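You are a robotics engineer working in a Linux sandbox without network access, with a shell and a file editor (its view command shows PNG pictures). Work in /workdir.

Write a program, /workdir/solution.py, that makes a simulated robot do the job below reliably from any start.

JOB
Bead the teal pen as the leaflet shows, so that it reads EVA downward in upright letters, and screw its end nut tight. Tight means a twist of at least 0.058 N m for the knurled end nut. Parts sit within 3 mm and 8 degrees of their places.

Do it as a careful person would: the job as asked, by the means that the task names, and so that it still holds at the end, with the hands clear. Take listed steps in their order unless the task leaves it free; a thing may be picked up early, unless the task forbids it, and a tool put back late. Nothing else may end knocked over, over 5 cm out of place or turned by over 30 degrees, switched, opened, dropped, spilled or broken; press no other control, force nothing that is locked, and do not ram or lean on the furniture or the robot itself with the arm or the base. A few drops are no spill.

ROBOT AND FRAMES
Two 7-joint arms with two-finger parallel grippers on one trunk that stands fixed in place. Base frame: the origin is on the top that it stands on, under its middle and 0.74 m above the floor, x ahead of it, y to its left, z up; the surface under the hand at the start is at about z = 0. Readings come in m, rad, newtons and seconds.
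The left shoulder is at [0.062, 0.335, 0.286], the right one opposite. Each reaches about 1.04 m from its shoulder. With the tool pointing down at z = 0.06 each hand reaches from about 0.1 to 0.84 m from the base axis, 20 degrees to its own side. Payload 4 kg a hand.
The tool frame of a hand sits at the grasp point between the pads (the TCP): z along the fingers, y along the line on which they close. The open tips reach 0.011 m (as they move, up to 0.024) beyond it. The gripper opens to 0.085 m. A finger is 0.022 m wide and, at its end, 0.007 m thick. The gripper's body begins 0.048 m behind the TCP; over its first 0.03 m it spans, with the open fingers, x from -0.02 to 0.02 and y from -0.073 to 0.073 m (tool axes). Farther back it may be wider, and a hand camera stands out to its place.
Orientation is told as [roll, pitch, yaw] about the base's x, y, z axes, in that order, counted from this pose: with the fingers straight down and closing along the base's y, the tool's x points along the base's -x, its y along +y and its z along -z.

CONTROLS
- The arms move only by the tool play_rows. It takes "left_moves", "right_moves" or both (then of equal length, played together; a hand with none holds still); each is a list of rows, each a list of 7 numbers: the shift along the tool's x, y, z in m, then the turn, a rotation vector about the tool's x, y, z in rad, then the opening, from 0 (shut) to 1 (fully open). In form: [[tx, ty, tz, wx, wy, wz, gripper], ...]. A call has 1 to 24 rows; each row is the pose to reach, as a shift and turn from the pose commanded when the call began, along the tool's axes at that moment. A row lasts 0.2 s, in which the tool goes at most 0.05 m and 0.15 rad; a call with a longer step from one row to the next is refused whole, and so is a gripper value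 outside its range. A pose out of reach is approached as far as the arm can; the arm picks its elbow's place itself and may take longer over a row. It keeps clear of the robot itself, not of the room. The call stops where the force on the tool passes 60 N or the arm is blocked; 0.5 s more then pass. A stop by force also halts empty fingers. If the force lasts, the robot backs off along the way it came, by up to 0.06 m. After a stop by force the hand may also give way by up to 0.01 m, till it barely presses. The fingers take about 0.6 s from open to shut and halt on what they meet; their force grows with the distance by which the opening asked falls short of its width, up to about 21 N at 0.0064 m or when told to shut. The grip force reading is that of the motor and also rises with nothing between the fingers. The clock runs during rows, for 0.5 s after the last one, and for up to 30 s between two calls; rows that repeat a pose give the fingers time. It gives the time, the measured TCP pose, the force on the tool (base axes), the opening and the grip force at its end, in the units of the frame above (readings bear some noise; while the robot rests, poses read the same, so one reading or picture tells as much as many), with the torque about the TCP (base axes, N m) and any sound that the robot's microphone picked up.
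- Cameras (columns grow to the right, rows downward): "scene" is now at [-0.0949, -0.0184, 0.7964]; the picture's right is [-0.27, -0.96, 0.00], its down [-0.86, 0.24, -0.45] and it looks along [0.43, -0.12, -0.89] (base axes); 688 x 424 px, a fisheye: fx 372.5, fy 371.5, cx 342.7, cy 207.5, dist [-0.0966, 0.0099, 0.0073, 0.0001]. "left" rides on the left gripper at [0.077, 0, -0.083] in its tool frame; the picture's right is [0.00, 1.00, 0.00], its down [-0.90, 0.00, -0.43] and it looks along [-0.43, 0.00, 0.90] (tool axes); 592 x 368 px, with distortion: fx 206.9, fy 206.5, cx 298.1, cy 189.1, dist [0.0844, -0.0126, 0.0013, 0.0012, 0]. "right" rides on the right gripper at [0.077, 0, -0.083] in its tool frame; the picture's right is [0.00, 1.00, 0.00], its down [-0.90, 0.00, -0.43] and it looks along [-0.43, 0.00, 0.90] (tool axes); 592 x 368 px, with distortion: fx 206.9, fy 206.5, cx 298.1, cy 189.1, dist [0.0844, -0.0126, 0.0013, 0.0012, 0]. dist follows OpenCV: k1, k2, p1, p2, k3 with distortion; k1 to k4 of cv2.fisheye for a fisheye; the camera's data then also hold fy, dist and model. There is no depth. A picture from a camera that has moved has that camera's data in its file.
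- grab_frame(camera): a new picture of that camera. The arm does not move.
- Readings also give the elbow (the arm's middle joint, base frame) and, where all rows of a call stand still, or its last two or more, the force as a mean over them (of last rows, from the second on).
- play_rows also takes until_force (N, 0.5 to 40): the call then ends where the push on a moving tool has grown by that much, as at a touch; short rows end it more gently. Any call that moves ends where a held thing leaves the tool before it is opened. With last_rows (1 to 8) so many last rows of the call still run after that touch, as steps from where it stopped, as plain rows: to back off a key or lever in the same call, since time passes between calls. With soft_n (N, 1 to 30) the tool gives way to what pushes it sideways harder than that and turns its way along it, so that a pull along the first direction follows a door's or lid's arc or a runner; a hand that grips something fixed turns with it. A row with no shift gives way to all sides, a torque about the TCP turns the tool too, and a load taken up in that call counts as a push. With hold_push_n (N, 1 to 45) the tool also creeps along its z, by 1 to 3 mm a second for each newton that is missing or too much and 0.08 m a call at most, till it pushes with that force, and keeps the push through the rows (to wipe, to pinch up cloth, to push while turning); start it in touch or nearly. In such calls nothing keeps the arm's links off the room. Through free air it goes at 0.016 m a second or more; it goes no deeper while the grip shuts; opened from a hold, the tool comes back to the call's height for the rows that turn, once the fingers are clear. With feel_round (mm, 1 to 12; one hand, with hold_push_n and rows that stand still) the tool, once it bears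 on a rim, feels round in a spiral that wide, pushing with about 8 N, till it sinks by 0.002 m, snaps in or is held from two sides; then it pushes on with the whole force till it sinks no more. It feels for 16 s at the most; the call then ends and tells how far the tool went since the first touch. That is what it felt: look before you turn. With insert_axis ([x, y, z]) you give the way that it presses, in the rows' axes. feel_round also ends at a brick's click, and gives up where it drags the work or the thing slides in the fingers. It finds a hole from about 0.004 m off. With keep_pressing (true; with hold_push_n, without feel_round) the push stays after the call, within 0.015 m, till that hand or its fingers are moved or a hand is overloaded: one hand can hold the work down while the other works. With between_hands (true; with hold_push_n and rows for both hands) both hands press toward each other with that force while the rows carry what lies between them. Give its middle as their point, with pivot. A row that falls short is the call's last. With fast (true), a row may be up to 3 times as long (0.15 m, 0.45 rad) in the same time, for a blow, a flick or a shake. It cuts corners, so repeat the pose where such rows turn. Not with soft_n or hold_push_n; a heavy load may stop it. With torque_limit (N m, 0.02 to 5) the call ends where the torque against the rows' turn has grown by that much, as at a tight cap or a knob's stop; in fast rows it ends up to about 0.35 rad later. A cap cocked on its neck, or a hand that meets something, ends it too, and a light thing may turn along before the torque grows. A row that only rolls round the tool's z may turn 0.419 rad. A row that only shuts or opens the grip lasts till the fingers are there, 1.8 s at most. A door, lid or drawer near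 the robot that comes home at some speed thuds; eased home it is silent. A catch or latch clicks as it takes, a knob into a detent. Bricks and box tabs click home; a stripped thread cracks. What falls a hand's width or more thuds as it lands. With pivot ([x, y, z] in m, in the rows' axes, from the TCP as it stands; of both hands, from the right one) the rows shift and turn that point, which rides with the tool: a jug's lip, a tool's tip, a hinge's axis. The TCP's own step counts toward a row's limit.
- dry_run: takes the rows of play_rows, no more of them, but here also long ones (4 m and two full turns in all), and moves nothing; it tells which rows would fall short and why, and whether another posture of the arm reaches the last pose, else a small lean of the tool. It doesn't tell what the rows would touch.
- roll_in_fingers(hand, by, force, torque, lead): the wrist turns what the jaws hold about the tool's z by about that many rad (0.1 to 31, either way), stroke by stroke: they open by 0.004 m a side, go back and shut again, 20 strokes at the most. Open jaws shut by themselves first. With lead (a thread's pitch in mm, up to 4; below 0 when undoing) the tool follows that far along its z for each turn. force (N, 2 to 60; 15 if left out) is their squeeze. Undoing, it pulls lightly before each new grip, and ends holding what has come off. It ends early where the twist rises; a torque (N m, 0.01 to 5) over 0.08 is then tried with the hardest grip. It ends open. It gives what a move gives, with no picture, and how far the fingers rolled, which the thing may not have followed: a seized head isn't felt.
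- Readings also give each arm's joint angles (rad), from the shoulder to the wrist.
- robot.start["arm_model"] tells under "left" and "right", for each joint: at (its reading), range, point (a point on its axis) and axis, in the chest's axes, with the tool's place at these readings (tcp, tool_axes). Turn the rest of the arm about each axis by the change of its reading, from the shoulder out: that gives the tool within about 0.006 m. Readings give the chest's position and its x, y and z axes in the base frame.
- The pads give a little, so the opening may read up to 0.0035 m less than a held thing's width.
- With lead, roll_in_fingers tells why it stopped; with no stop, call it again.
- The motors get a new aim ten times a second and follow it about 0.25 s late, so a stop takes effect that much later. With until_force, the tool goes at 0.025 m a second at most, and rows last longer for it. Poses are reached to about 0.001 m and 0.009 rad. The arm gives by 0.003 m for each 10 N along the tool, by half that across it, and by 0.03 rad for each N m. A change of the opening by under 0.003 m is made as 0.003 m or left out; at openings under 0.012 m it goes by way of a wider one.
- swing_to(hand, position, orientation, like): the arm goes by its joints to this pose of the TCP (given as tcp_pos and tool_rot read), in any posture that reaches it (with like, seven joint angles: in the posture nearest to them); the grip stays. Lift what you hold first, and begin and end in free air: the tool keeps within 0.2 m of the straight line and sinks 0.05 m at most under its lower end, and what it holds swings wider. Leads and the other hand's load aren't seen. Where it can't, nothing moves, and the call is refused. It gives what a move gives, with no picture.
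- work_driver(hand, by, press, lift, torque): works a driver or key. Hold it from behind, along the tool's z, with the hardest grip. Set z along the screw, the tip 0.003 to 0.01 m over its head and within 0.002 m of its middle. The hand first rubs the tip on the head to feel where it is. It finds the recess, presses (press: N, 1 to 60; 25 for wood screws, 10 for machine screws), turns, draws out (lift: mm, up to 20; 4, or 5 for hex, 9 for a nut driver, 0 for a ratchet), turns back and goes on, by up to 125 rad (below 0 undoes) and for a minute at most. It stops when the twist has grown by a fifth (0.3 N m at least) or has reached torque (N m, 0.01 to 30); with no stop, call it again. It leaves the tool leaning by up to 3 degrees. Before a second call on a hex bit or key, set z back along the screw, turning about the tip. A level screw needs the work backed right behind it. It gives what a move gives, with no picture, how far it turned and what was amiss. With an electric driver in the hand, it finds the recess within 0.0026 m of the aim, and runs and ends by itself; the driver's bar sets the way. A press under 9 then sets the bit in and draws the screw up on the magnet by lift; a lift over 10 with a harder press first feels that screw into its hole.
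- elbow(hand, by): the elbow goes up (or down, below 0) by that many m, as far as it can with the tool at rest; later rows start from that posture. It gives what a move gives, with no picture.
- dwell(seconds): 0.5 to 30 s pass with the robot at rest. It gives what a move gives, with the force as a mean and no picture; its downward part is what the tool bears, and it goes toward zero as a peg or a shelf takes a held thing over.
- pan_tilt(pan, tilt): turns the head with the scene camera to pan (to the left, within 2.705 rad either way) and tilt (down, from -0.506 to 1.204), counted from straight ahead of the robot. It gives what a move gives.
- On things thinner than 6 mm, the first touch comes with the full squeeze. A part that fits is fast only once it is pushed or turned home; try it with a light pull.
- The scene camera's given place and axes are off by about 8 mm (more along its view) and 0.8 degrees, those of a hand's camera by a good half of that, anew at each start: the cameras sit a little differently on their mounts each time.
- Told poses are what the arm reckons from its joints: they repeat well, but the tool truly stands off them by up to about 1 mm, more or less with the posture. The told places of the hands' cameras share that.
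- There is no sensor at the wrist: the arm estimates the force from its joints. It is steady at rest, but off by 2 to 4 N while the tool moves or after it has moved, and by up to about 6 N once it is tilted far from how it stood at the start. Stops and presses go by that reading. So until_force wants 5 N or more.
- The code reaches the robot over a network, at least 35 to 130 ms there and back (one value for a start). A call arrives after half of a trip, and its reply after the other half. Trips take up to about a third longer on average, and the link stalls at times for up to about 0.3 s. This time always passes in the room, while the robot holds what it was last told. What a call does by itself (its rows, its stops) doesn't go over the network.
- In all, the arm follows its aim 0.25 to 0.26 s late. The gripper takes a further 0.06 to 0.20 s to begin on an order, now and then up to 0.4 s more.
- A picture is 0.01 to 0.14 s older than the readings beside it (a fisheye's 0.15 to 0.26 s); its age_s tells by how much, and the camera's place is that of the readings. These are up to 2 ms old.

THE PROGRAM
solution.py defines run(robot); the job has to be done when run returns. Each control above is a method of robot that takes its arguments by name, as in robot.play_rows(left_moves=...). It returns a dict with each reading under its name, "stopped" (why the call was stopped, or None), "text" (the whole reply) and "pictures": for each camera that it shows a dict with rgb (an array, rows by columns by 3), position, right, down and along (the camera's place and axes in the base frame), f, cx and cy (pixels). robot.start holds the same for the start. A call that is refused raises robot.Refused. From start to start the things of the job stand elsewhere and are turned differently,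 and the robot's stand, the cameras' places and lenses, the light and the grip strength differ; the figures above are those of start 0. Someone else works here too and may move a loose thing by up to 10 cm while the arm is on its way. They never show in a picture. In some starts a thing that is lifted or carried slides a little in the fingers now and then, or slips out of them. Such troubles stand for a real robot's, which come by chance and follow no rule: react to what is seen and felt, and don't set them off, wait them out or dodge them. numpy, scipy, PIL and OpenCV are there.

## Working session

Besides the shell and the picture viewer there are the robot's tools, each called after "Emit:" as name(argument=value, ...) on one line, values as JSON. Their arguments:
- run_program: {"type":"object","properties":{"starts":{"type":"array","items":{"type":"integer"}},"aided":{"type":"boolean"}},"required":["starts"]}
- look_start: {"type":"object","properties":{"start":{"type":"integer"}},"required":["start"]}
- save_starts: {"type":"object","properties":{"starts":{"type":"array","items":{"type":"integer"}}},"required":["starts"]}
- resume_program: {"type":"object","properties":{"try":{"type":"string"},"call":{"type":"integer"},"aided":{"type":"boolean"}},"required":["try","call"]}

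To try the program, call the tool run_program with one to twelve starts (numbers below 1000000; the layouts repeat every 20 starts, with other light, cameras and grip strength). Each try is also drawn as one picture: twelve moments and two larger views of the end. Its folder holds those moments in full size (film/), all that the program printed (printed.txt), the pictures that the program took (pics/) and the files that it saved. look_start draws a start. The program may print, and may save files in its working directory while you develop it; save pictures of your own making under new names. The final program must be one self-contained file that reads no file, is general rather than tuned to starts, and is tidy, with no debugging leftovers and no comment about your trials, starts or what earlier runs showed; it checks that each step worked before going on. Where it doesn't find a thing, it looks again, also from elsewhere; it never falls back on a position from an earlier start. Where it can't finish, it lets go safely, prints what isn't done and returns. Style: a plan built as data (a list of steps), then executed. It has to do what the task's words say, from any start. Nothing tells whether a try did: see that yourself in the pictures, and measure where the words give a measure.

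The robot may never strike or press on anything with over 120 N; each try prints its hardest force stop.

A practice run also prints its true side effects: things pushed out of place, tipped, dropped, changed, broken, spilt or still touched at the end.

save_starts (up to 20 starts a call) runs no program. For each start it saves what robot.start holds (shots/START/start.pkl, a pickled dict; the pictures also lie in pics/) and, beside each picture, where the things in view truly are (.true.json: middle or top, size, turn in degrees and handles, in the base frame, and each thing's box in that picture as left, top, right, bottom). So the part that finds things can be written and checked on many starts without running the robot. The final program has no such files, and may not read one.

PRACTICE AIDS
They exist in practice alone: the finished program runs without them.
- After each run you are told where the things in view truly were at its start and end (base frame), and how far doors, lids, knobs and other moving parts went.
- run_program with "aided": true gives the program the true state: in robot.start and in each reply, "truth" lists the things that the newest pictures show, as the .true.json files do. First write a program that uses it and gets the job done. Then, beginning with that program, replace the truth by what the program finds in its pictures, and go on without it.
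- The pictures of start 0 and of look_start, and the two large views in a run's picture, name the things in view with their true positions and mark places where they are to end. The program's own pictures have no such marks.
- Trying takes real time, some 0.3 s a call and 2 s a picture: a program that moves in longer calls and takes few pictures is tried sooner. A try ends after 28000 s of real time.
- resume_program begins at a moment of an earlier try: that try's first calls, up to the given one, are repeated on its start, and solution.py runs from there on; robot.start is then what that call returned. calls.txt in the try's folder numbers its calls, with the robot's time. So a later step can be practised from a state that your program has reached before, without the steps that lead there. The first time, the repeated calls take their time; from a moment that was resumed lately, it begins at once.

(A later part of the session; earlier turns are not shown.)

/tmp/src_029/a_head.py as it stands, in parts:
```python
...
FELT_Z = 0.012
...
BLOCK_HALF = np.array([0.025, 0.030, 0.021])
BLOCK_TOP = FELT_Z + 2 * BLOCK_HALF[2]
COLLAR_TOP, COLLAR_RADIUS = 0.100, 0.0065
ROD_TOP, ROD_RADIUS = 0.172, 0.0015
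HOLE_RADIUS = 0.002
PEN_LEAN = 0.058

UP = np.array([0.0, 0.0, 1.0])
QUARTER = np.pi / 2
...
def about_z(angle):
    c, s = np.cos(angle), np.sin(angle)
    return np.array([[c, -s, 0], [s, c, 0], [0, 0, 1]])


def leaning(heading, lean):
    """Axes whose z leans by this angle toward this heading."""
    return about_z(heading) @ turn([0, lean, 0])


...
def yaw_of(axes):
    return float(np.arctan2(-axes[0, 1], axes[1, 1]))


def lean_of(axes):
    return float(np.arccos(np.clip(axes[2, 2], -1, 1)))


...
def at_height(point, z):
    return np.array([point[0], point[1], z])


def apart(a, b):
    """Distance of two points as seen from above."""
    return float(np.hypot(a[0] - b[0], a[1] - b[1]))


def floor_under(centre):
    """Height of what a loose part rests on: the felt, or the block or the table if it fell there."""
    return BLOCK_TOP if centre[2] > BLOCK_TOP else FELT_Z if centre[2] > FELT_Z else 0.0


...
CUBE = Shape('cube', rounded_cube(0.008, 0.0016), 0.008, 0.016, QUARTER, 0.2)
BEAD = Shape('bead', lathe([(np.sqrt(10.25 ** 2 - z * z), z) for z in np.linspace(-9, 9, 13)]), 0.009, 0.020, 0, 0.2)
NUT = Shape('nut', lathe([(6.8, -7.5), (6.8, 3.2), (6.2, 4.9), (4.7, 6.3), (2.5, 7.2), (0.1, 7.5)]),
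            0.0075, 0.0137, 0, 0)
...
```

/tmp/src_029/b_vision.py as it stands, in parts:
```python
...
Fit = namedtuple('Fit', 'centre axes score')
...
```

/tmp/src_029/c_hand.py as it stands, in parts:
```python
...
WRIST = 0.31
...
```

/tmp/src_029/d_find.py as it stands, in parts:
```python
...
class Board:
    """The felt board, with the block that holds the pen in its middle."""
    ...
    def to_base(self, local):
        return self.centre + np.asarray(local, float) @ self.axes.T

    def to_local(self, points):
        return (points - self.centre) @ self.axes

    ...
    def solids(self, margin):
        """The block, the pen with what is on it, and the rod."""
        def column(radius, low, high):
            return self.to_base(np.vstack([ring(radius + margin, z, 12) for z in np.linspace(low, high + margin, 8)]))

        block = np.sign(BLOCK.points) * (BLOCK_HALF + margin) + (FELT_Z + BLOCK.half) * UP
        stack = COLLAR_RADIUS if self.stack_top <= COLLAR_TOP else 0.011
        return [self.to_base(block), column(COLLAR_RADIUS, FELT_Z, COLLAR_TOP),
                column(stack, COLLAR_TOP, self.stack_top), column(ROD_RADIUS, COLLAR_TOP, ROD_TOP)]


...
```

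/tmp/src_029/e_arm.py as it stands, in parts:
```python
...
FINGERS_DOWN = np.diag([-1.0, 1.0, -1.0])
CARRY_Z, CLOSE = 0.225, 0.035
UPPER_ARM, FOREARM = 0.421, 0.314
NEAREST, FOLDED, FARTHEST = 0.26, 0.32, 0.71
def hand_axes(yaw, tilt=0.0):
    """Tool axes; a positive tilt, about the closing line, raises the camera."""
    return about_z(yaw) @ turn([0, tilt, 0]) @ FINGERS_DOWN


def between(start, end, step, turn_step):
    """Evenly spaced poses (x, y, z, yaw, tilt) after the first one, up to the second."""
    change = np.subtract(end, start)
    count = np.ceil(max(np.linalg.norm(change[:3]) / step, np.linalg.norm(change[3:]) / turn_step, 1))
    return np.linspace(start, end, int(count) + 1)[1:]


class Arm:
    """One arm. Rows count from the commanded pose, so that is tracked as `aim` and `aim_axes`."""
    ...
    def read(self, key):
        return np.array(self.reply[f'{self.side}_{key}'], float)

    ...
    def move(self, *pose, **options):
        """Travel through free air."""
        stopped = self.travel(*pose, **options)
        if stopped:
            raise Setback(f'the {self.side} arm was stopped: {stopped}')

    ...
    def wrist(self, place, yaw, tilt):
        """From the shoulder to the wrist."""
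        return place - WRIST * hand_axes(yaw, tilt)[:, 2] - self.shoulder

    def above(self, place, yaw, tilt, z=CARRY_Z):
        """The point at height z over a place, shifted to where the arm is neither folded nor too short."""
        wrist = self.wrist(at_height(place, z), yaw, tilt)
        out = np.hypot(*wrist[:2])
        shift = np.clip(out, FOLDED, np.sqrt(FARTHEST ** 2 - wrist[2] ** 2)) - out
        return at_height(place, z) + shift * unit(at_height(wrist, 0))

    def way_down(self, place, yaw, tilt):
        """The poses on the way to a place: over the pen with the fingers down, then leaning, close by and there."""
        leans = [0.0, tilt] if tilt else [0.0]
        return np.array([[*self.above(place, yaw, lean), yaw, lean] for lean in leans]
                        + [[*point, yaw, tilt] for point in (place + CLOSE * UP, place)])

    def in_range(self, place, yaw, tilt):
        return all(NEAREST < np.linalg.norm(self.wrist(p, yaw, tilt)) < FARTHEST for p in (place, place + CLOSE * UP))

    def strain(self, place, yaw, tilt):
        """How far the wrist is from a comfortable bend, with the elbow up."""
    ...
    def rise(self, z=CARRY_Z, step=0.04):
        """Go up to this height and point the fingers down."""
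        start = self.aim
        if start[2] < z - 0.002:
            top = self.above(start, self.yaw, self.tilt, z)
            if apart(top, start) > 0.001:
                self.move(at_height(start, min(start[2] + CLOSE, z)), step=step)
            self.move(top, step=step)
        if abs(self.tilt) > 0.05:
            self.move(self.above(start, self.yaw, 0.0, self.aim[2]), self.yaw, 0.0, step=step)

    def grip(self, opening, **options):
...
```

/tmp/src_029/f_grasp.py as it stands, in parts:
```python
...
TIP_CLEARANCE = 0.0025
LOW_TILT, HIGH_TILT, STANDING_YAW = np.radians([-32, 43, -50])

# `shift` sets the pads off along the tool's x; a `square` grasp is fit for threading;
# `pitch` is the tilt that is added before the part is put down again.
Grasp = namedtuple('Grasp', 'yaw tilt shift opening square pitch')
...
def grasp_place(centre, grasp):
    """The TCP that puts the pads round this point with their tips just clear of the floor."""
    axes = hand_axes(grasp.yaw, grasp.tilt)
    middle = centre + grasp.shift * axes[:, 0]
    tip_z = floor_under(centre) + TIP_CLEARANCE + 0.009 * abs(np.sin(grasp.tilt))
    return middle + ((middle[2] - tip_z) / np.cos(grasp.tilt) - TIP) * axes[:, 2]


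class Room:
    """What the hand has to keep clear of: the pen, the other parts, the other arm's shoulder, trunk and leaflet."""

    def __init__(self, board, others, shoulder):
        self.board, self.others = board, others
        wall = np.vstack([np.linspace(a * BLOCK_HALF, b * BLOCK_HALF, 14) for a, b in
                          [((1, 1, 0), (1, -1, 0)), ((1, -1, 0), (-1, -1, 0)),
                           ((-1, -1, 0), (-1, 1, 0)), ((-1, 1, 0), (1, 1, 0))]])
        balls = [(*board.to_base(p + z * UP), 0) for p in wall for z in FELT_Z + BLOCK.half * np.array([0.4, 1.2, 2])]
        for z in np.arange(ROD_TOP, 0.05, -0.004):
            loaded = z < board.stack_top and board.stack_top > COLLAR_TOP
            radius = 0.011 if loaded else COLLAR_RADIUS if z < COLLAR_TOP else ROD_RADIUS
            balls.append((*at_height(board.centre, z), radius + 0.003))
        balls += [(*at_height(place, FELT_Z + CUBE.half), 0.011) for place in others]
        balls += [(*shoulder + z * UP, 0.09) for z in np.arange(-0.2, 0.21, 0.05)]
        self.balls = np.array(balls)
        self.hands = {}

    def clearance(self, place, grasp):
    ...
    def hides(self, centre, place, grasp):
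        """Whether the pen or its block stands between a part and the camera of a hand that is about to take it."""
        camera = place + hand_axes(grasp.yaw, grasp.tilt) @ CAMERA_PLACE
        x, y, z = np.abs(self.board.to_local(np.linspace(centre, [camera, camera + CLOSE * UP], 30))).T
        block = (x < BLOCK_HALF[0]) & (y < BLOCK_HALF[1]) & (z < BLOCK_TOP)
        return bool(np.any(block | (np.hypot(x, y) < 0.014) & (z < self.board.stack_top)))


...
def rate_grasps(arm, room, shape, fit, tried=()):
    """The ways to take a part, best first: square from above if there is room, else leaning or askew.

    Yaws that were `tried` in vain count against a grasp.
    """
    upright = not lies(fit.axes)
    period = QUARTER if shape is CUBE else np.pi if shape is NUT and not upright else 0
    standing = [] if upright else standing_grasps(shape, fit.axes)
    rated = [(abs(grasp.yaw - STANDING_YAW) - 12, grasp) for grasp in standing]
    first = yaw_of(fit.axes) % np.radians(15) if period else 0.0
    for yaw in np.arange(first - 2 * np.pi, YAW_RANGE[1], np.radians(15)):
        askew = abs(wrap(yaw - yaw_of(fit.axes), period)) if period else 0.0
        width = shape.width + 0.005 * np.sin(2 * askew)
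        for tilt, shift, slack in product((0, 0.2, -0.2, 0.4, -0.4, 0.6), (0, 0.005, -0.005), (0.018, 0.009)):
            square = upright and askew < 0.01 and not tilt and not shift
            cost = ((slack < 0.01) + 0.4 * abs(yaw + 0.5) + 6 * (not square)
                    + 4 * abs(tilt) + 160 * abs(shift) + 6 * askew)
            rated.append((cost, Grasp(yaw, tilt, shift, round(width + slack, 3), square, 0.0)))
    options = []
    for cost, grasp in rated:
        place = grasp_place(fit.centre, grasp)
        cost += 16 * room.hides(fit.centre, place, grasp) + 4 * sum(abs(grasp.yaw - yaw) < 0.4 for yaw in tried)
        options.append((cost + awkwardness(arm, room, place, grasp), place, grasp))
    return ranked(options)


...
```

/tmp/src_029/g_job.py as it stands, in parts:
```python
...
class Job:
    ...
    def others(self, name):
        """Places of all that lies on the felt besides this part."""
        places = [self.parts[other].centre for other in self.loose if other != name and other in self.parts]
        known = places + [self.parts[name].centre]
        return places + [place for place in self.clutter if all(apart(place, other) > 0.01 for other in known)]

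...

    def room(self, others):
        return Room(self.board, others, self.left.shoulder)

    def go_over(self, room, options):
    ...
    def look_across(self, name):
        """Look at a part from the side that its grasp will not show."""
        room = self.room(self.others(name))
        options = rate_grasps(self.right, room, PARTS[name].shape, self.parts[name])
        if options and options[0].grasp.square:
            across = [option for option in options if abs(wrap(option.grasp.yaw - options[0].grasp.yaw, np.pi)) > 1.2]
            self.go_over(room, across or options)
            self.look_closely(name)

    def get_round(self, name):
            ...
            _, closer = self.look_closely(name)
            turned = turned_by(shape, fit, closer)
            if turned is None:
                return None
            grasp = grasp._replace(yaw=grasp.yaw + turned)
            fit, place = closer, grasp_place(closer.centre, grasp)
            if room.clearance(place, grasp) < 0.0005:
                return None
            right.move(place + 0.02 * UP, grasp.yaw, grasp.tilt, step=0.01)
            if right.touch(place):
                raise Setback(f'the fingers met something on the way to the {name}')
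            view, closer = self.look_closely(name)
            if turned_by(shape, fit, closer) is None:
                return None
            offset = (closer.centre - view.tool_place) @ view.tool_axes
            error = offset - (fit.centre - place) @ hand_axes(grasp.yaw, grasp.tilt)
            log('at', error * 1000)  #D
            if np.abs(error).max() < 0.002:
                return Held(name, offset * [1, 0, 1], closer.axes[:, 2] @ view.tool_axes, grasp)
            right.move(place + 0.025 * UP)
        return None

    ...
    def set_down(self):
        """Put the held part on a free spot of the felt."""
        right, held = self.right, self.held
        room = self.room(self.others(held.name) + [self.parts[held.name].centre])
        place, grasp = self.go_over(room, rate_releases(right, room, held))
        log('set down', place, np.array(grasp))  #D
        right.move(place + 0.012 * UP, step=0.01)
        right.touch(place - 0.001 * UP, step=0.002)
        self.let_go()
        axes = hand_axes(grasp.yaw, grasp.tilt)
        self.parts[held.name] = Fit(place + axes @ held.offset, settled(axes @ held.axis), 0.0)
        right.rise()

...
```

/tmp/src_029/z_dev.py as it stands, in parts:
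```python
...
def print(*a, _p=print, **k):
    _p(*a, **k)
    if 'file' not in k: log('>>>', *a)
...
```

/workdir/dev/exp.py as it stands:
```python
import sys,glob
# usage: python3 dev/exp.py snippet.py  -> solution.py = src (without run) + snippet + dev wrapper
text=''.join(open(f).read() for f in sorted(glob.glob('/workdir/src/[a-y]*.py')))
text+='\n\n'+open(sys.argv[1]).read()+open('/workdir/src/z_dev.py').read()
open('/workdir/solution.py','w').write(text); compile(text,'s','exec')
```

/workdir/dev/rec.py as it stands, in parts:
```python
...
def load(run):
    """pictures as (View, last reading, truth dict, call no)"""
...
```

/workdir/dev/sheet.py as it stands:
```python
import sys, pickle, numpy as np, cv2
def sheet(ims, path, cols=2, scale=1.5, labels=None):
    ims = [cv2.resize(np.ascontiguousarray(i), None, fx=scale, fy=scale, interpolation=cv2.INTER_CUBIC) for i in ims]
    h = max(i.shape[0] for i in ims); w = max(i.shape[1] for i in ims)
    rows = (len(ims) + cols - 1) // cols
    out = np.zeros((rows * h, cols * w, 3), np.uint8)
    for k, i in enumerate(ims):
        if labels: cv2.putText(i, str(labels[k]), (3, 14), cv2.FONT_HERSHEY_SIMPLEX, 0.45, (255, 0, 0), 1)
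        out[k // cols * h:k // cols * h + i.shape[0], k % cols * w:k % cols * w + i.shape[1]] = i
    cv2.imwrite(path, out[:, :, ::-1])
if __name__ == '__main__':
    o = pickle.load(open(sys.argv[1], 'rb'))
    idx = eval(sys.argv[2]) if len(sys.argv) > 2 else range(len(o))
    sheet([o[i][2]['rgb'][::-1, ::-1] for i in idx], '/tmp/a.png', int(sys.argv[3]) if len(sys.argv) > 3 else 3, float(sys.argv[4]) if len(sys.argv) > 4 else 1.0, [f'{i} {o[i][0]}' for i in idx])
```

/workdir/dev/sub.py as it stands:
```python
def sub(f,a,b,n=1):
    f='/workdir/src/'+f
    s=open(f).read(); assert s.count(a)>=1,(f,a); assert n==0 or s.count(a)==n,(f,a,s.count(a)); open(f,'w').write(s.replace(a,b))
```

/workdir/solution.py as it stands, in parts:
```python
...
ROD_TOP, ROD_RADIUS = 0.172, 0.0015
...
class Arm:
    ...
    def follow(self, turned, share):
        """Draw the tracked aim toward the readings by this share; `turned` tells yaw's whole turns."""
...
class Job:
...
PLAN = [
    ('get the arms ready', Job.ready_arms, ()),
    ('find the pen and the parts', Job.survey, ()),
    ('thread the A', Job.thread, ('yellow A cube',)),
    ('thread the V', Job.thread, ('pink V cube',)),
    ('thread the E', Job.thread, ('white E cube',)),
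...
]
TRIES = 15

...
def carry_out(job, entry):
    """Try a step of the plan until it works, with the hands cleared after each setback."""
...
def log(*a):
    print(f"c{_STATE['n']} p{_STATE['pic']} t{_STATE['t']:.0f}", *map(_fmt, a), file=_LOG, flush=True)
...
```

View /tmp/s.png

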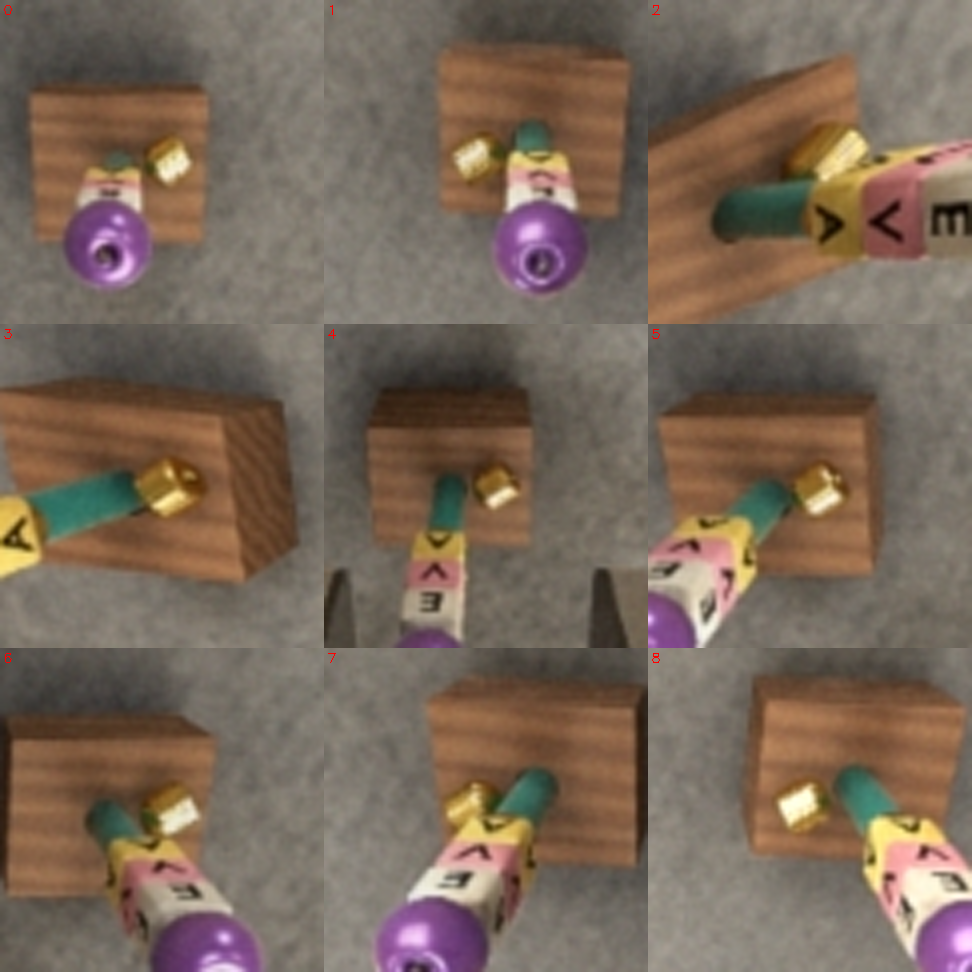

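```bash
cd /workdir; cat > /tmp/a11.py <<'EOF'
exec(open('/workdir/dev/rec.py').read())
start,rec=pickle.load(open('runs/029_start118/rec.pkl','rb'))
class R: pass
r=R(); r.start=start
arm=Arm(r,'right'); left=Arm(r,'left')
board=Board(np.array([0.365,-0.12,0]),0.0); board.stack_top=0.166
room=Room(board,[],left.shoulder)
fit=Fit(np.array([0.361,-0.102,0.0615]),np.eye(3),2)
o=rate_grasps(arm,room,NUT,fit)
print(len(o))
for c,p,g in o[:8]:
    way=arm.way_down(p,g.yaw,g.tilt)
    print(round(c,1),np.round(g,3),room.clearance(p,g)*1e3,np.array([room.clearance(q[:3],g) for q in np.linspace(*way[-3:-1],8)])*1e3)
for tilt in (-0.4,-0.5,-0.6,-0.7):
    g=Grasp(-1.4,tilt,0.005,0.032,False,0); p=grasp_place(fit.centre,g)
    print(tilt,p,room.clearance(p,g)*1e3)
EOF
python3 /tmp/a11.py
```

```text
0
-0.4 [ 0.36 -0.09  0.08] 1.1176096522505108
-0.5 [ 0.36 -0.09  0.08] 1.1176096522505108
-0.6 [ 0.36 -0.08  0.08] 1.0344756360988057
-0.7 [ 0.36 -0.08  0.08] 1.090705129969935
```

```bash
cd /workdir; cat > /tmp/e6.py <<'EOF'
exec(open('/workdir/dev/sub.py').read())
sub('f_grasp.py', '''    """What the hand has to keep clear of: the pen, the other parts, the other arm's shoulder, trunk and leaflet."""

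    def __init__(self, board, others, shoulder):''', '''    """What the hand has to keep clear of above a floor: pen, other parts, the other shoulder, trunk and leaflet."""

    def __init__(self, board, others, shoulder, floor):''')
sub('f_grasp.py', "self.balls = np.array(balls)", "self.balls = np.array([ball for ball in balls if ball[2] > floor + 0.001])")
sub('f_grasp.py', "product((0, 0.2, -0.2, 0.4, -0.4, 0.6), (0, 0.005, -0.005), (0.018, 0.009))", "product(TILTS, (0, 0.005, -0.005), (0.018, 0.009))")
sub('f_grasp.py', "STANDING_YAW = np.radians([-32, 43, -50])\n", "STANDING_YAW = np.radians([-32, 43, -50])\nTILTS = (0, 0.2, -0.2, 0.4, -0.4, 0.6, LOW_TILT)\n")
sub('g_job.py', '''    def room(self, others):
        return Room(self.board, others, self.left.shoulder)
''', '''    def room_round(self, name):
        return Room(self.board, self.others(name), self.left.shoulder, floor_under(self.parts[name].centre))
''')
sub('g_job.py', "room = self.room(self.others(name))", "room = self.room_round(name)", 2)
sub('g_job.py', "room = self.room(self.others(held.name) + [self.parts[held.name].centre])", "room = Room(self.board, self.others(held.name) + [self.parts[held.name].centre], self.left.shoulder, FELT_Z)")
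EOF
python3 /tmp/e6.py
cat > /tmp/a11.py <<'EOF'
exec(open('/workdir/dev/rec.py').read())
start,rec=pickle.load(open('runs/029_start118/rec.pkl','rb'))
class R: pass
r=R(); r.start=start
arm=Arm(r,'right'); left=Arm(r,'left')
rng=np.random.default_rng(0)
def feas(room,shape,fit):
    o=rate_grasps(arm,room,shape,fit)
    for c,p,g in o[:60]:
        way=arm.way_down(p,g.yaw,g.tilt)
        if all(room.clearance(q[:3],g)>0.0015 for q in np.linspace(*way[-3:-1],8)): return c,g
t=time.time()
for where in ('block','felt'):
  for shape,top in ((NUT,0.166),(BEAD,0.148),(CUBE,0.132)):
    bad=0;n=0
    while n<24:
        board=Board(np.array([rng.choice([0.315,0.365]),rng.uniform(-0.12,0.08),0]),0.0); board.stack_top=top
        rad=shape.width/2
        if where=='block':
            xy=rng.uniform(-1,1,2)*BLOCK_HALF[:2]
            if np.hypot(*xy)<rad+0.0065: continue
            z=BLOCK_TOP
        else:
            xy=rng.uniform(-1,1,2)*(BLOCK_HALF[:2]+0.025); z=FELT_Z
            if (np.abs(xy)<BLOCK_HALF[:2]+rad+0.001).all(): continue
        n+=1
        room=Room(board,[],left.shoulder,z)
        fit=Fit(board.to_base([*xy,z+shape.half]),leaning(rng.uniform(0,6.28),QUARTER*rng.integers(2)),2)
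        f=feas(room,shape,fit)
        if not f: bad+=1; print('  none',where,shape.name,board.centre[:2]*1e3,xy*1e3,np.degrees([yaw_of(fit.axes),lean_of(fit.axes)]))
    print(where,shape.name,'bad',bad,'of',n,round(time.time()-t))
EOF
python3 /tmp/a11.py
```

```text
  none block nut [315.   -35.46] [-23.58 -22.54] [-118.7   90. ]
  none block nut [365.   -89.94] [-2.48 17.78] [82.99  0.  ]
  none block nut [365.     5.82] [21.36 -3.58] [-16.52   0.  ]
  none block nut [365.    57.99] [16.12 -1.2 ] [83.61 90.  ]
  none block nut [315.    73.21] [  3.11 -14.47] [86.96  0.  ]
  none block nut [315.   -74.83] [-18.77 -12.7 ] [-149.1   90. ]
block nut bad 6 of 24 5
  none block bead [ 365.   -118.01] [ -6.75 -25.28] [-125.18   90.  ]
block bead bad 1 of 24 11
  none block cube [315.   -34.83] [ -5.16 -17.87] [-22.53  90.  ]
block cube bad 1 of 24 16
  none felt nut [315.   -68.09] [-34.77 -33.08] [155.54   0.  ]
felt nut bad 1 of 24 23
felt bead bad 0 of 24 30
felt cube bad 0 of 24 37
```

```bash
cd /workdir; cat > /tmp/a12.py <<'EOF'
exec(open('/tmp/a11.py').read().split('rng=')[0])
cases=[(NUT,0.166,BLOCK_TOP,(315,-35),(-23.6,-22.5)),(NUT,0.166,BLOCK_TOP,(365,-90),(-2.5,17.8)),(NUT,0.166,BLOCK_TOP,(365,6),(21.4,-3.6)),(NUT,0.166,BLOCK_TOP,(365,58),(16,-1)),(NUT,0.166,BLOCK_TOP,(315,73),(3,-14.5)),(NUT,0.166,BLOCK_TOP,(315,-75),(-18.8,-12.7)),(BEAD,0.148,BLOCK_TOP,(365,-118),(-6.7,-25)),(CUBE,0.132,BLOCK_TOP,(315,-35),(-5,-18)),(NUT,0.166,FELT_Z,(315,-68),(-34.8,-33))]
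for shape,top,z,b,xy in cases:
    board=Board(np.array([*b,0])/1e3,0.0); board.stack_top=top
    room=Room(board,[],left.shoulder,z); c=board.to_base([xy[0]/1e3,xy[1]/1e3,z+shape.half])
    res=[]
    for yaw,tilt,shift in product(np.arange(-4.8,0.1,0.26),(0,0.2,-0.2,0.4,-0.4,0.6,-0.56,0.75,-0.7,-0.85,0.9,1.1),(0,0.005,-0.005)):
        g=Grasp(yaw,tilt,shift,round(shape.width+0.009,3),False,0); p=grasp_place(c,g)
        res.append((room.clearance(p,g)*1e3,yaw,tilt,shift*1e3,arm.in_range(p,yaw,tilt),np.linalg.norm(arm.wrist(p,yaw,tilt))))
    res.sort(reverse=True)
    print(shape.name,b,xy); print(np.array(res[:3])); ok=[x for x in res if x[4] and -0.57<x[2]<0.61]; print('   now',np.array(ok[0]))
EOF
python3 /tmp/a12.py
```

```text
nut (315, -35) (-23.6, -22.5)
[[17.86 -2.72  1.1  -5.    0.    0.17]
 [15.75 -2.98  1.1  -5.    0.    0.25]
 [12.05 -2.46  0.9  -5.    0.    0.1 ]]
   now [ 2.65 -2.98  0.4  -5.    1.    0.28]
nut (365, -90) (-2.5, 17.8)
[[ 8.29 -4.54  1.1  -5.    1.    0.62]
 [ 8.   -4.8   1.1  -5.    1.    0.66]
 [ 7.86 -4.28  1.1  -5.    1.    0.57]]
   now [-2.4  -4.54  0.6  -5.    1.    0.52]
nut (365, 6) (21.4, -3.6)
[[ 1.91 -0.38  0.75 -5.    1.    0.59]
 [ 1.38 -0.9   0.9  -5.    1.    0.5 ]
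 [ 0.75 -3.24 -0.7   5.    1.    0.62]]
   now [ 0.15 -0.12  0.2  -5.    1.    0.52]
nut (365, 58) (16, -1)
[[-2.17 -0.38  0.75 -5.    1.    0.61]
 [-2.34 -3.76 -0.85  5.    1.    0.58]
 [-2.52 -0.9   0.9  -5.    1.    0.51]]
   now [-3.08 -3.24 -0.4  -5.    1.    0.58]
nut (315, 73) (3, -14.5)
[[-2.26 -0.64  0.9  -5.    1.    0.52]
 [-2.67 -1.16  0.75 -5.    1.    0.39]
 [-2.75 -4.02 -0.85  5.    1.    0.46]]
   now [-2.97 -4.54 -0.4   5.    1.    0.38]
nut (315, -75) (-18.8, -12.7)
[[12.2  -2.72  1.1  -5.    0.    0.14]
 [10.64 -2.98  1.1  -5.    0.    0.22]
 [ 5.41 -2.46  0.9  -5.    0.    0.07]]
   now [ 1.06 -2.46  0.2  -5.    1.    0.28]
bead (365, -118) (-6.7, -25)
[[ 6.03 -2.72  1.1  -5.    0.    0.09]
 [ 3.83 -1.94  0.2  -5.    1.    0.31]
 [ 3.68 -1.68  0.2  -5.    1.    0.32]]
   now [ 3.83 -1.94  0.2  -5.    1.    0.31]
cube (315, -35) (-5, -18)
[[ 3.85 -2.72  1.1  -5.    0.    0.17]
 [ 0.43 -2.46  0.9  -5.    0.    0.11]
 [ 0.2  -2.98  1.1  -5.    0.    0.24]]
   now [-2.97 -1.94  0.2  -5.    1.    0.32]
nut (315, -68) (-34.8, -33)
[[17.52 -2.72  1.1  -5.    0.    0.17]
 [17.51 -2.98  1.1  -5.    0.    0.23]
 [14.19 -2.72  0.9  -5.    0.    0.13]]
   now [ 1.67 -3.24  0.2  -5.    1.    0.28]
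```

```bash
cd /workdir; cat > /tmp/e7.py <<'EOF'
exec(open('/workdir/dev/sub.py').read())
sub('f_grasp.py', '''            loaded = z < board.stack_top and board.stack_top > COLLAR_TOP
            radius = 0.011 if loaded else COLLAR_RADIUS if z < COLLAR_TOP else ROD_RADIUS
            balls.append((*at_height(board.centre, z), radius + 0.003))
''', '''            radius = COLLAR_RADIUS if z < COLLAR_TOP else STACK_RADIUS if z < board.stack_top else ROD_RADIUS
            balls.append((*at_height(board.centre, z), radius + (0.001 if z < COLLAR_TOP - 0.02 else 0.003)))
''')
sub('a_head.py', "HOLE_RADIUS = 0.002\n", "HOLE_RADIUS, STACK_RADIUS = 0.002, 0.011\n")
sub('d_find.py', "else 0.011\n", "else STACK_RADIUS\n")
sub('f_grasp.py', "TILTS = (0, 0.2, -0.2, 0.4, -0.4, 0.6, LOW_TILT)", "TILTS = (0, 0.2, -0.2, 0.4, -0.4, 0.6, LOW_TILT, HIGH_TILT)")
EOF
python3 /tmp/e7.py; sed -i 's/n<24/n<40/' /tmp/a11.py; python3 /tmp/a11.py
```

```text
  none block nut [315.   -35.46] [-23.58 -22.54] [-118.7   90. ]
  none block nut [365.   -89.94] [-2.48 17.78] [82.99  0.  ]
  none block nut [365.     5.82] [21.36 -3.58] [-16.52   0.  ]
  none block nut [365.    57.99] [16.12 -1.2 ] [83.61 90.  ]
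  none block nut [315.    73.21] [  3.11 -14.47] [86.96  0.  ]
  none block nut [315.   -74.83] [-18.77 -12.7 ] [-149.1   90. ]
  none block nut [315.    35.14] [ -9.56 -13.81] [-49.43  90.  ]
  none block nut [315.    56.02] [15.62 10.07] [-15.15   0.  ]
  none block nut [315.    22.92] [-16.65  -6.27] [-32.47  90.  ]
  none block nut [365.    -2.03] [ -9.02 -18.75] [-118.01   90.  ]
  none block nut [365.    28.82] [-16.14  -6.72] [22.63  0.  ]
  none block nut [315.   -87.29] [  8.69 -10.92] [-104.21    0.  ]
block nut bad 12 of 40 9
  none block bead [315.   -68.77] [-21.37 -28.93] [-151.32    0.  ]
block bead bad 1 of 40 18
  none block cube [315.  -91.4] [-24.31  -3.97] [-85.75  90.  ]
  none block cube [315.   -25.36] [-14.17  -8.65] [80.16  0.  ]
  none block cube [315.   -46.78] [ -5.95 -15.39] [105.92  90.  ]
block cube bad 3 of 40 28
  none felt nut [ 365.   -117.32] [-33.76 -22.68] [-115.12    0.  ]
felt nut bad 1 of 40 42
felt bead bad 0 of 40 55
felt cube bad 0 of 40 70
```

```bash
cd /workdir; cat > /tmp/a13.py <<'EOF'
exec(open('/tmp/a11.py').read().split('rng=')[0])
board=Board(np.array([0.365,-0.09,0]),0.0); board.stack_top=0.166
room=Room(board,[],left.shoulder,BLOCK_TOP); c=board.to_base([-0.0025,0.0178,BLOCK_TOP+NUT.half])
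for tilt in (-0.3,-0.4,-0.56,-0.7):
    g=Grasp(-1.44,tilt,0.005,0.023,False,0); p=grasp_place(c,g); print(tilt,room.clearance(p,g)*1e3,(p-board.centre)*1e3)
    axes=hand_axes(g.yaw,g.tilt); balls=(room.balls[:,:3]-p)@axes
    for i,f in enumerate(room.hands[0.023][1]):
        d=(balls@f[:,:3].T+f[:,3]).max(1)-room.balls[:,3]
        if d.min()<0.006: print('   piece',i,round(d.min()*1e3,1),'ball z',room.balls[d.argmin(),2:]*1e3)
EOF
python3 /tmp/a13.py
```

```text
-0.3 -3.5133551731545145 [-4.01 29.3  82.09]
   piece 0 3.8 ball z [60.   7.5]
   piece 1 4.9 ball z [104.  14.]
   piece 2 4.2 ball z [60.   7.5]
   piece 3 5.2 ball z [104.  14.]
   piece 6 -3.5 ball z [164.  14.]
-0.4 3.0812432785504162 [-4.34 31.82 82.11]
   piece 0 3.8 ball z [60.   7.5]
   piece 2 4.2 ball z [64.   7.5]
   piece 6 3.1 ball z [164.  14.]
-0.56 3.842896145059782 [-4.91 36.15 81.61]
   piece 0 3.8 ball z [64.   7.5]
   piece 2 4.2 ball z [64.   7.5]
-0.7 4.4347021087641565 [-5.46 40.28 80.65]
   piece 0 4.4 ball z [68.   7.5]
   piece 2 4.4 ball z [68.   7.5]
```

```bash
cd /workdir; cat > /tmp/e8.py <<'EOF'
exec(open('/workdir/dev/sub.py').read())
sub('e_arm.py', "CARRY_Z, CLOSE = 0.225, 0.035", "CARRY_Z, CLOSE, FAR = 0.225, 0.035, 0.08")
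sub('e_arm.py', '''def between(start''', '''def backed(place, yaw, tilt, length=CLOSE):
    """The point this far back from a place, along the fingers."""
    return place - length * hand_axes(yaw, tilt)[:, 2]


def between(start''')
sub('e_arm.py', "return place - WRIST * hand_axes(yaw, tilt)[:, 2] - self.shoulder", "return backed(place, yaw, tilt, WRIST) - self.shoulder")
sub('e_arm.py', '''        leans = [0.0, tilt] if tilt else [0.0]
        return np.array([[*self.above(place, yaw, lean), yaw, lean] for lean in leans]
                        + [[*point, yaw, tilt] for point in (place + CLOSE * UP, place)])

    def in_range(self, place, yaw, tilt):
        return all(NEAREST < np.linalg.norm(self.wrist(p, yaw, tilt)) < FARTHEST for p in (place, place + CLOSE * UP))
''', '''        leans = [0.0, tilt] if tilt else [0.0]
        return np.array([[*self.above(backed(place, yaw, tilt, FAR), yaw, lean), yaw, lean] for lean in leans]
                        + [[*point, yaw, tilt] for point in (backed(place, yaw, tilt), place)])

    def in_range(self, place, yaw, tilt):
        return all(NEAREST < np.linalg.norm(self.wrist(point, yaw, tilt)) < FARTHEST
                   for point in (place, backed(place, yaw, tilt)))
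''')
sub('e_arm.py', '''        """Go up to this height and point the fingers down."""
        start = self.aim
        if start[2] < z - 0.002:
            top = self.above(start, self.yaw, self.tilt, z)
            if apart(top, start) > 0.001:
                self.move(at_height(start, min(start[2] + CLOSE, z)), step=step)
            self.move(top, step=step)
        if abs(self.tilt) > 0.05:
            self.move(self.above(start, self.yaw, 0.0, self.aim[2]), self.yaw, 0.0, step=step)
''', '''        """Back out, go up to this height and point the fingers down."""
        close, far = (backed(self.aim, self.yaw, self.tilt, np.clip(z - self.aim[2], 0, way)) for way in (CLOSE, FAR))
        if self.aim[2] < z - 0.002:
            top = self.above(far, self.yaw, self.tilt, z)
            if apart(top, self.aim) > 0.002:
                self.move(close, step=step)
            self.move(top, step=step)
        if abs(self.tilt) > 0.05:
            self.move(self.above(far, self.yaw, 0.0, self.aim[2]), self.yaw, 0.0, step=step)
''')
sub('f_grasp.py', '''        x, y, z = np.abs(self.board.to_local(np.linspace(centre, [camera, camera + CLOSE * UP], 30))).T
''', '''        sight_lines = np.linspace(centre, [camera, backed(camera, grasp.yaw, grasp.tilt)], 30)
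        x, y, z = np.abs(self.board.to_local(sight_lines)).T
''')
sub('g_job.py', "right.move(place + 0.02 * UP, grasp.yaw, grasp.tilt, step=0.01)", "right.move(backed(place, grasp.yaw, grasp.tilt, 0.02), grasp.yaw, grasp.tilt, step=0.01)")
sub('g_job.py', "right.move(place + 0.025 * UP)", "right.move(backed(place, grasp.yaw, grasp.tilt, 0.025))")
EOF
python3 /tmp/e8.py; python3 /tmp/a11.py
```

```text
  none block nut [315.    22.92] [-16.65  -6.27] [-32.47  90.  ]
block nut bad 1 of 40 10
block bead bad 0 of 40 20
block cube bad 0 of 40 31
  none felt nut [ 365.   -117.32] [-33.76 -22.68] [-115.12    0.  ]
felt nut bad 1 of 40 45
  none felt bead [315.   -92.94] [-38.68   2.45] [-155.36    0.  ]
felt bead bad 1 of 40 59
felt cube bad 0 of 40 74
```

```bash
cd /workdir; ls shots | head -30 | tr '\n' ' '; ls shots/0 shots/0/pics 2>/dev/null; cat > /tmp/a14.py <<'EOF'
exec(open('/tmp/a11.py').read().split('t=time.time()')[0])
import os,re
seen={}
for run in sorted(os.listdir('runs')):
    if run[:3] not in ('026','028','029'): continue
    s=int(run.split('start')[1])%20
    if s in seen: continue
    P,rec=load(run); T={}
    for i in range(4,-1,-1): T.update(P[i][2])
    seen[s]=T
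print(sorted(seen))
order=[('yellow',CUBE,0.1),('pink',CUBE,0.116),('white',CUBE,0.132),('purple',BEAD,0.148),('knurled',NUT,0.166)]
for s,T in sorted(seen.items()):
    out=[]
    for i,(k,shape,top) in enumerate(order):
        board=Board(np.array(T['grey']['centre']),0.0); board.stack_top=top
        room=Room(board,[T[n]['centre'] for n in [o[0] for o in order[i+1:]]+['green','blue']],left.shoulder,FELT_Z)
        f=feas(room,shape,Fit(np.array(T[k]['centre']),about_z(np.radians(T[k]['yaw']) if shape is CUBE else 0),2))
        out.append('NONE' if not f else f'{f[0]:.1f}'+('' if f[1].square else f'(t{f[1].tilt:.2f})'))
    print(s,out)
EOF
python3 /tmp/a14.py
```

```text
0 1 10 11 12 13 14 15 16 17 18 19 2 3 4 5 6 7 8 9 shots/0:
pics
start.pkl

shots/0/pics:
000_left.json
000_left.png
000_left.true.json
000_right.json
000_right.png
000_right.true.json
000_scene.json
000_scene.png
000_scene.true.json
[0, 1, 2, 3, 4, 5, 6, 7, 8, 9, 10, 11, 12, 13, 14, 15, 16, 17, 18, 19]
0 ['1.5', '1.4', '0.5', '8.5(t0.60)', '1.3']
1 ['0.2', '7.6(t0.40)', '8.1(t-0.40)', '0.4', '1.3']
2 ['8.7(t-0.20)', '13.0(t-0.40)', '1.1', '0.0', '2.0']
3 ['0.1', '0.5', '1.0', '0.4', '2.1']
4 ['1.3', '1.0', '3.0', '0.0', '0.9']
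5 ['8.5(t0.60)', '0.0', '0.9', '3.5', '0.1']
6 ['2.0', '0.4', '12.5(t-0.56)', '2.9', '0.9']
7 ['0.9', '0.5', '1.6', '0.3', '7.8(t0.40)']
8 ['0.0', '0.2', '6.8(t0.20)', '0.0', '1.3']
9 ['2.1', '7.9(t-0.40)', '0.8', '0.2', '2.2']
10 ['1.5', '0.2', '2.9', '0.8', '0.3']
11 ['0.6', '1.8', '0.1', '0.4', '2.8']
12 ['1.1', '0.6', '8.1(t-0.40)', '0.4', '8.4(t0.20)']
13 ['1.2', '15.1(t-0.56)', '7.2(t-0.20)', '0.6', '0.1']
14 ['9.2(t0.60)', '0.2', '0.2', '8.1(t0.40)', '2.0']
15 ['9.0(t-0.20)', '7.5(t0.20)', '0.1', '0.0', '2.5']
16 ['9.7(t0.60)', '0.1', '8.6(t0.60)', '2.8', '8.1(t-0.40)']
17 ['0.2', '0.2', '0.2', '0.2', '2.1']
18 ['2.3', '0.4', '1.9', '8.4(t0.60)', '2.1']
19 ['0.9', '1.3', '0.5', '1.3', '1.6']
```

```bash
cd /workdir; python3 - <<'EOF'
import pickle
start,rec=pickle.load(open('runs/029_start118/rec.pkl','rb'))
am=start['arm_model']; import numpy as np
model={s:{'point':np.array(am[s]['point']).tolist()} for s in ('left','right')}
import re
mount=re.findall(r'mount \[([^\]]*)\]',open('runs/029_start118/log.txt').read())[-1].split()
open('/tmp/res1.py','w').write(f'''
def run(robot):
    robot.start.setdefault('arm_model',{model})
    job=Job(robot)
    job.left.yaw=0; job.left.follow(2.2,1)
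    job.right.mount=np.array([{",".join(mount)}])/1e3
    job.board=Board(np.array([0.365,-0.12,0]),0.0); job.board.stack_top=0.166; job.rod=at_height(job.board.centre,ROD_TOP)
    job.loose=['green spare cube','blue spare cube','end nut']
    for e in PLAN[6:]:
        if not carry_out(job,e): print('Not done',e[0]); return
    print('Done')
''')
EOF
sed -n 256,260p runs/029_start118/calls.txt | cut -c1-150; python3 dev/exp.py /tmp/res1.py; sed -i 's/^TRIES = 15/TRIES = 5/' solution.py
```

```text
256 337.8 s play_rows
257 340.5 s play_rows
258 343.3 s play_rows
259 345.0 s play_rows
260 346.0 s play_rows
```

Emit:
resume_program(try="029_start118", call=258, aided=true)

```text
start 118: the program ran to its end; ended at 724 s after 322 calls; force stops 0; side effects: none; picture: runs/030_start118/film.png
truly, at the start (base frame, m): yellow letter cube middle [0.359, -0.229, 0.02], turned 160.0 degrees; pink letter cube middle [0.374, 0.064, 0.02], turned 121.0 degrees; white letter cube middle [0.397, -0.237, 0.02], turned 71.0 degrees; purple focal bead middle [0.232, -0.251, 0.021], turned -74.0 degrees; knurled end nut middle [0.255, -0.072, 0.02], turned 160.0 degrees; leaflet middle [0.627, -0.082, 0.133], turned -90.0 degrees; teal pen middle [0.365, -0.12, 0.094], turned -90.0 degrees; green letter cube middle [0.405, 0.01, 0.02], turned -82.0 degrees; blue letter cube middle [0.415, -0.33, 0.02], turned -104.0 degrees; grey project board middle [0.365, -0.12, 0.027], turned -90.0 degrees
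truly, at the end (base frame, m): yellow letter cube middle [0.365, -0.119, 0.108], turned -97.0 degrees; pink letter cube middle [0.365, -0.118, 0.124], turned 170.0 degrees; white letter cube middle [0.365, -0.118, 0.14], turned 80.0 degrees; purple focal bead middle [0.366, -0.117, 0.157], turned -79.0 degrees; knurled end nut middle [0.358, -0.162, 0.019], turned -11.0 degrees; teal pen middle [0.365, -0.119, 0.094], turned -88.0 degrees; grey project board middle [0.365, -0.12, 0.027], turned -90.0 degrees; green letter cube middle [0.405, 0.01, 0.02], turned -82.0 degrees; leaflet middle [0.627, -0.082, 0.133], turned -90.0 degrees; blue letter cube middle [0.415, -0.33, 0.02], turned -104.0 degrees
start the end nut: the end nut did not go onto the rod
start the end nut: the end nut is no longer where it was seen
start the end nut: the end nut is no longer where it was seen
start the end nut: the end nut is no longer where it was seen
start the end nut: the nut did not catch the thread
Not done start the end nut
```

```bash
cd /workdir; grep -v "block\|stock\|held " runs/030_start118/log.txt | cut -c1-170 | head -130
```

```text
c20 p8 t370 astray 28 [(2.07, [0.362, -0.101, 0.062]), (2.12, [0.361, -0.1, 0.062]), (1.88, [0.361, -0.102, 0.062]), (1.82, [0.361, -0.102, 0.062])]
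c24 p8 t379 grasp end nut [-1.31 -0.56 0.00 0.03 0.00 0.00] [0.3615 -0.1005 0.0615]
c25 p9 t379 nut 1.695 1.888
c25 p9 t379 close 1.888 misfit 7.333 moved [-1.30 2.75] [124.85 90.00]
c32 p9 t391 grasp end nut [-4.10 0.75 -0.01 0.03 0.00 0.00] [0.3602 -0.0977 0.0609]
c33 p10 t391 nut 2.084 2.041
c33 p10 t391 close 2.041 misfit 6.425 moved [-0.18 -3.03] [33.19 90.00]
c40 p10 t400 grasp end nut [-4.66 0.60 0.00 0.04 0.00 0.00] [0.36 -0.1007 0.0609]
c41 p11 t400 nut 2.159 1.959
c41 p11 t400 close 2.159 misfit 6.591 moved [-0.46 -0.89] [-0 0]
c49 p11 t413 grasp end nut [-1.31 -0.56 0.00 0.03 0.00 0.00] [0.3595 -0.1016 0.0615]
c50 p12 t413 nut 1.753 1.947
c50 p12 t413 close 1.947 misfit 6.001 moved [0.77 2.94] [116.95 90.00]
c57 p12 t421 grasp end nut [-1.10 -0.56 -0.00 0.03 0.00 1.31] [0.3603 -0.0987 0.0609]
c58 p13 t421 nut 1.843 1.931
c58 p13 t421 close 1.931 misfit 3.641 moved [-0.93 -0.13] [122.00 90.00]
c61 p14 t423 nut 1.816 1.91
c61 p14 t423 close 1.91 misfit 8.465 moved [0.64 -0.72] [119.70 90.00]
c61 p14 t423 at [-1.72 0.01 0.46]
c62 p14 t425 shut 0.0133 [-3.00 0.10 3.60]
c69 p14 t436 set down [0.347 0.018 0.0386] [-0.78 0.75 -0.00 0.03 0.00 1.31]
c81 p16 t452 nut 2.077 1.754
c81 p16 t452 close 2.077 misfit 2.637 moved [0.74 -4.09] [-0 0]
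c85 p16 t459 grasp end nut [-0.52 0.00 0.00 0.03 1.00 0.00] [0.337 0.0267 0.0195]
c86 p17 t459 nut 2.141 1.813
c86 p17 t459 close 2.141 misfit 3.579 moved [1.82 1.85] [-0 0]
c89 p18 t461 nut 2.174 1.688
c89 p18 t461 close 2.174 misfit 6.099 moved [0.3081 0.0326] [-0 0]
c89 p18 t461 at [-0.3706 -0.2085 0.1259]
c90 p18 t463 shut 0.0135 [-1.40 0.30 0.30]
c94 p18 t474 left [0.09 1.26 -0.20 2.16 1.34 -1.31 0.30] [0.4589 0.2988 0.4159]
c96 p18 t480 left [0.0002 0.0027 0.0773] [-2.00 2.10 -0.40] [-0.26 -0.04 0.16] 0.0117
c101 p21 t483 rod 2.272 [2.75 -0.08]
c104 p22 t485 hover [-0.4466 0.5163 -0.3796]
c107 p23 t487 hover [0.385 -0.2863 0.3713]
c108 p23 t489 sunk -0.3713 True [-0.50 1.10 2.00]
c112 p24 t492 hover [-0.32 0.08 -0.74]
c113 p24 t493 sunk -0.1635 True [-1.70 -0.40 1.90]
c117 p25 t496 hover [-0.51 -0.37 -0.80]
c120 p26 t498 hover [0.676 -0.3804 0.258]
c123 p27 t501 hover [-0.2331 0.4471 0.311]
c126 p28 t503 hover [0.0895 0.3503 -0.2401]
c127 p28 t505 sunk -0.4599 True [-2.40 -1.50 2.00]
c131 p29 t508 hover [-0.1098 -0.4121 -0.4641]
c132 p29 t509 sunk -0.1359 True [-1.40 0.00 2.30]
c136 p30 t512 hover [-0.2367 -0.5169 -0.6887]
c139 p31 t514 hover [-0.0459 0.537 -0.0955]
c142 p32 t517 hover [0.0654 0.1383 0.1347]
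c143 p32 t518 sunk 0.2653 True [-0.90 -2.10 1.90]
c147 p33 t521 hover [0.3535 -0.6136 -0.2577]
c150 p34 t523 hover [0.0028 0.013 -0.226]
c151 p34 t525 sunk -0.174 True [-1.40 -0.60 4.10]
c155 p35 t528 hover [0.076 0.0425 -0.2619]
c156 p35 t529 sunk 0.06193 True [-0.70 0.90 2.20]
c162 p37 t534 rod 2.37 [2.35 0.24]
c165 p38 t536 hover [0.6056 0.4294 -0.1277]
c168 p39 t538 hover [-0.4494 -0.182 0.1359]
c169 p39 t540 sunk -0.2359 True [-1.20 0.40 3.30]
c173 p40 t543 hover [-0.16 -1.20 -0.46]
c176 p41 t545 hover [-0.0965 0.2135 -0.0043]
c177 p41 t547 sunk -0.09567 True [-0.80 0.30 2.10]
c181 p42 t550 hover [0.1572 -0.5244 -0.6434]
c184 p43 t552 hover [-0.3619 0.4344 -0.0063]
c187 p44 t554 hover [0.00 -0.23 0.77]
c188 p44 t556 sunk -0.2691 True [-2.80 0.50 2.00]
c192 p45 t559 hover [-0.4203 -0.1259 -0.3585]
c193 p45 t560 sunk -0.04153 True [-1.70 1.80 1.50]
c197 p46 t563 hover [0.1088 -0.5119 -0.2531]
c200 p47 t566 hover [-0.1001 -0.4119 -0.2505]
c201 p47 t567 sunk 0.1505 True [-1.20 1.90 1.60]
c205 p48 t570 hover [0.2351 -0.1712 -0.3305]
c206 p48 t572 sunk 0.1305 True [-2.00 0.70 0.50]
c210 p49 t574 hover [0.3577 -0.5003 0.2177]
c213 p50 t577 hover [-0.34 0.74 -0.73]
c216 p51 t579 hover [-0.45 -0.72 -0.50]
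c219 p52 t581 hover [-0.0865 0.1254 -0.1228]
c220 p52 t583 sunk -0.07719 True [-1.30 0.50 3.40]
c221 p52 t584 >>> start the end nut: the end nut did not go onto the rod
c229 p52 t599 set down [0.3946 0.09 0.0386] [0.00 0.00 0.00 0.03 1.00 0.00]
c237 p54 t608 on pen en [1.67 1.72] [0.40 -1.08 -16.79] 25.52 [0 0]
c243 p56 t615 nut 2.06 1.742
c243 p56 t615 close 2.06 misfit 1.476 moved [-1.49 -6.84] [-0 0]
c243 p56 t615 >>> start the end nut: the end nut is no longer where it was seen
c248 p58 t621 on pen en [1.60 1.71] [2.19 -0.61 -18.48] 26.49 [0 0]
c254 p60 t628 nut 2.054 1.745
c254 p60 t628 close 2.054 misfit 1.743 moved [-0.73 -6.76] [-0 0]
c254 p60 t628 >>> start the end nut: the end nut is no longer where it was seen
c259 p62 t634 on pen en [1.61 1.72] [1.78 -0.40 -17.61] 26.5 [0 0]
c265 p64 t641 nut 2.066 1.753
c265 p64 t641 close 2.066 misfit 1.712 moved [0.01 -5.69] [-0 0]
c265 p64 t641 >>> start the end nut: the end nut is no longer where it was seen
c270 p66 t648 on pen en [1.67 1.72] [0.94 -1.20 -17.66] 25.54 [0 0]
c276 p68 t655 nut 2.074 1.994
c276 p68 t655 close 2.074 misfit 2.129 moved [-1.01 -4.82] [-0 0]
c280 p68 t661 grasp end nut [-0.52 0.00 0.00 0.03 1.00 0.00] [0.3931 0.0885 0.0195]
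c281 p69 t661 nut 2.057 1.957
c281 p69 t661 close 2.057 misfit 7.912 moved [2.69 1.71] [-0 0]
c284 p70 t664 nut 2.193 2.186
c284 p70 t664 close 2.193 misfit 7.008 moved [0.3507 -0.4319] [-0 0]
c284 p70 t664 at [-1.04 -1.29 -0.38]
c285 p70 t666 shut 0.014 [-1.20 -0.20 0.70]
c289 p70 t678 left [0.10 1.25 -0.20 2.17 1.32 -1.32 0.30] [0.4571 0.296 0.4199]
c291 p70 t683 left [0.0005 0.0015 0.0796] [-1.40 2.00 0.50] [-0.15 0.05 0.17] 0.0117
c296 p73 t686 rod 2.247 [2.39 0.34]
c299 p74 t689 hover [0.1038 -0.4183 -0.063]
c300 p74 t690 sunk 0.963 True [-0.30 0.60 3.50]
c304 p75 t693 hover [0.25 -0.76 -1.09]
c307 p76 t695 hover [-0.70 0.13 0.22]
c310 p77 t698 hover [-0.1824 0.1789 0.0043]
c311 p77 t699 sunk 1.396 True [-0.70 -0.90 2.60]
c312 p77 t704 turn [0.369 -0.1198 0.1912] [0.90 1.40 4.20] -0.103 None
c313 p77 t708 turn [0.3678 -0.1224 0.1896] [-1.00 -2.20 4.50] -2.265 None
c314 p77 t710 pull 4 [-1.60 -1.20 0.40] False
c315 p77 t712 >>> start the end nut: the nut did not catch the thread
c316 p77 t713    ! ['heard: thud']
c322 p77 t724 >>> Not done start the end nut
c322 p77 t724 real 803
```

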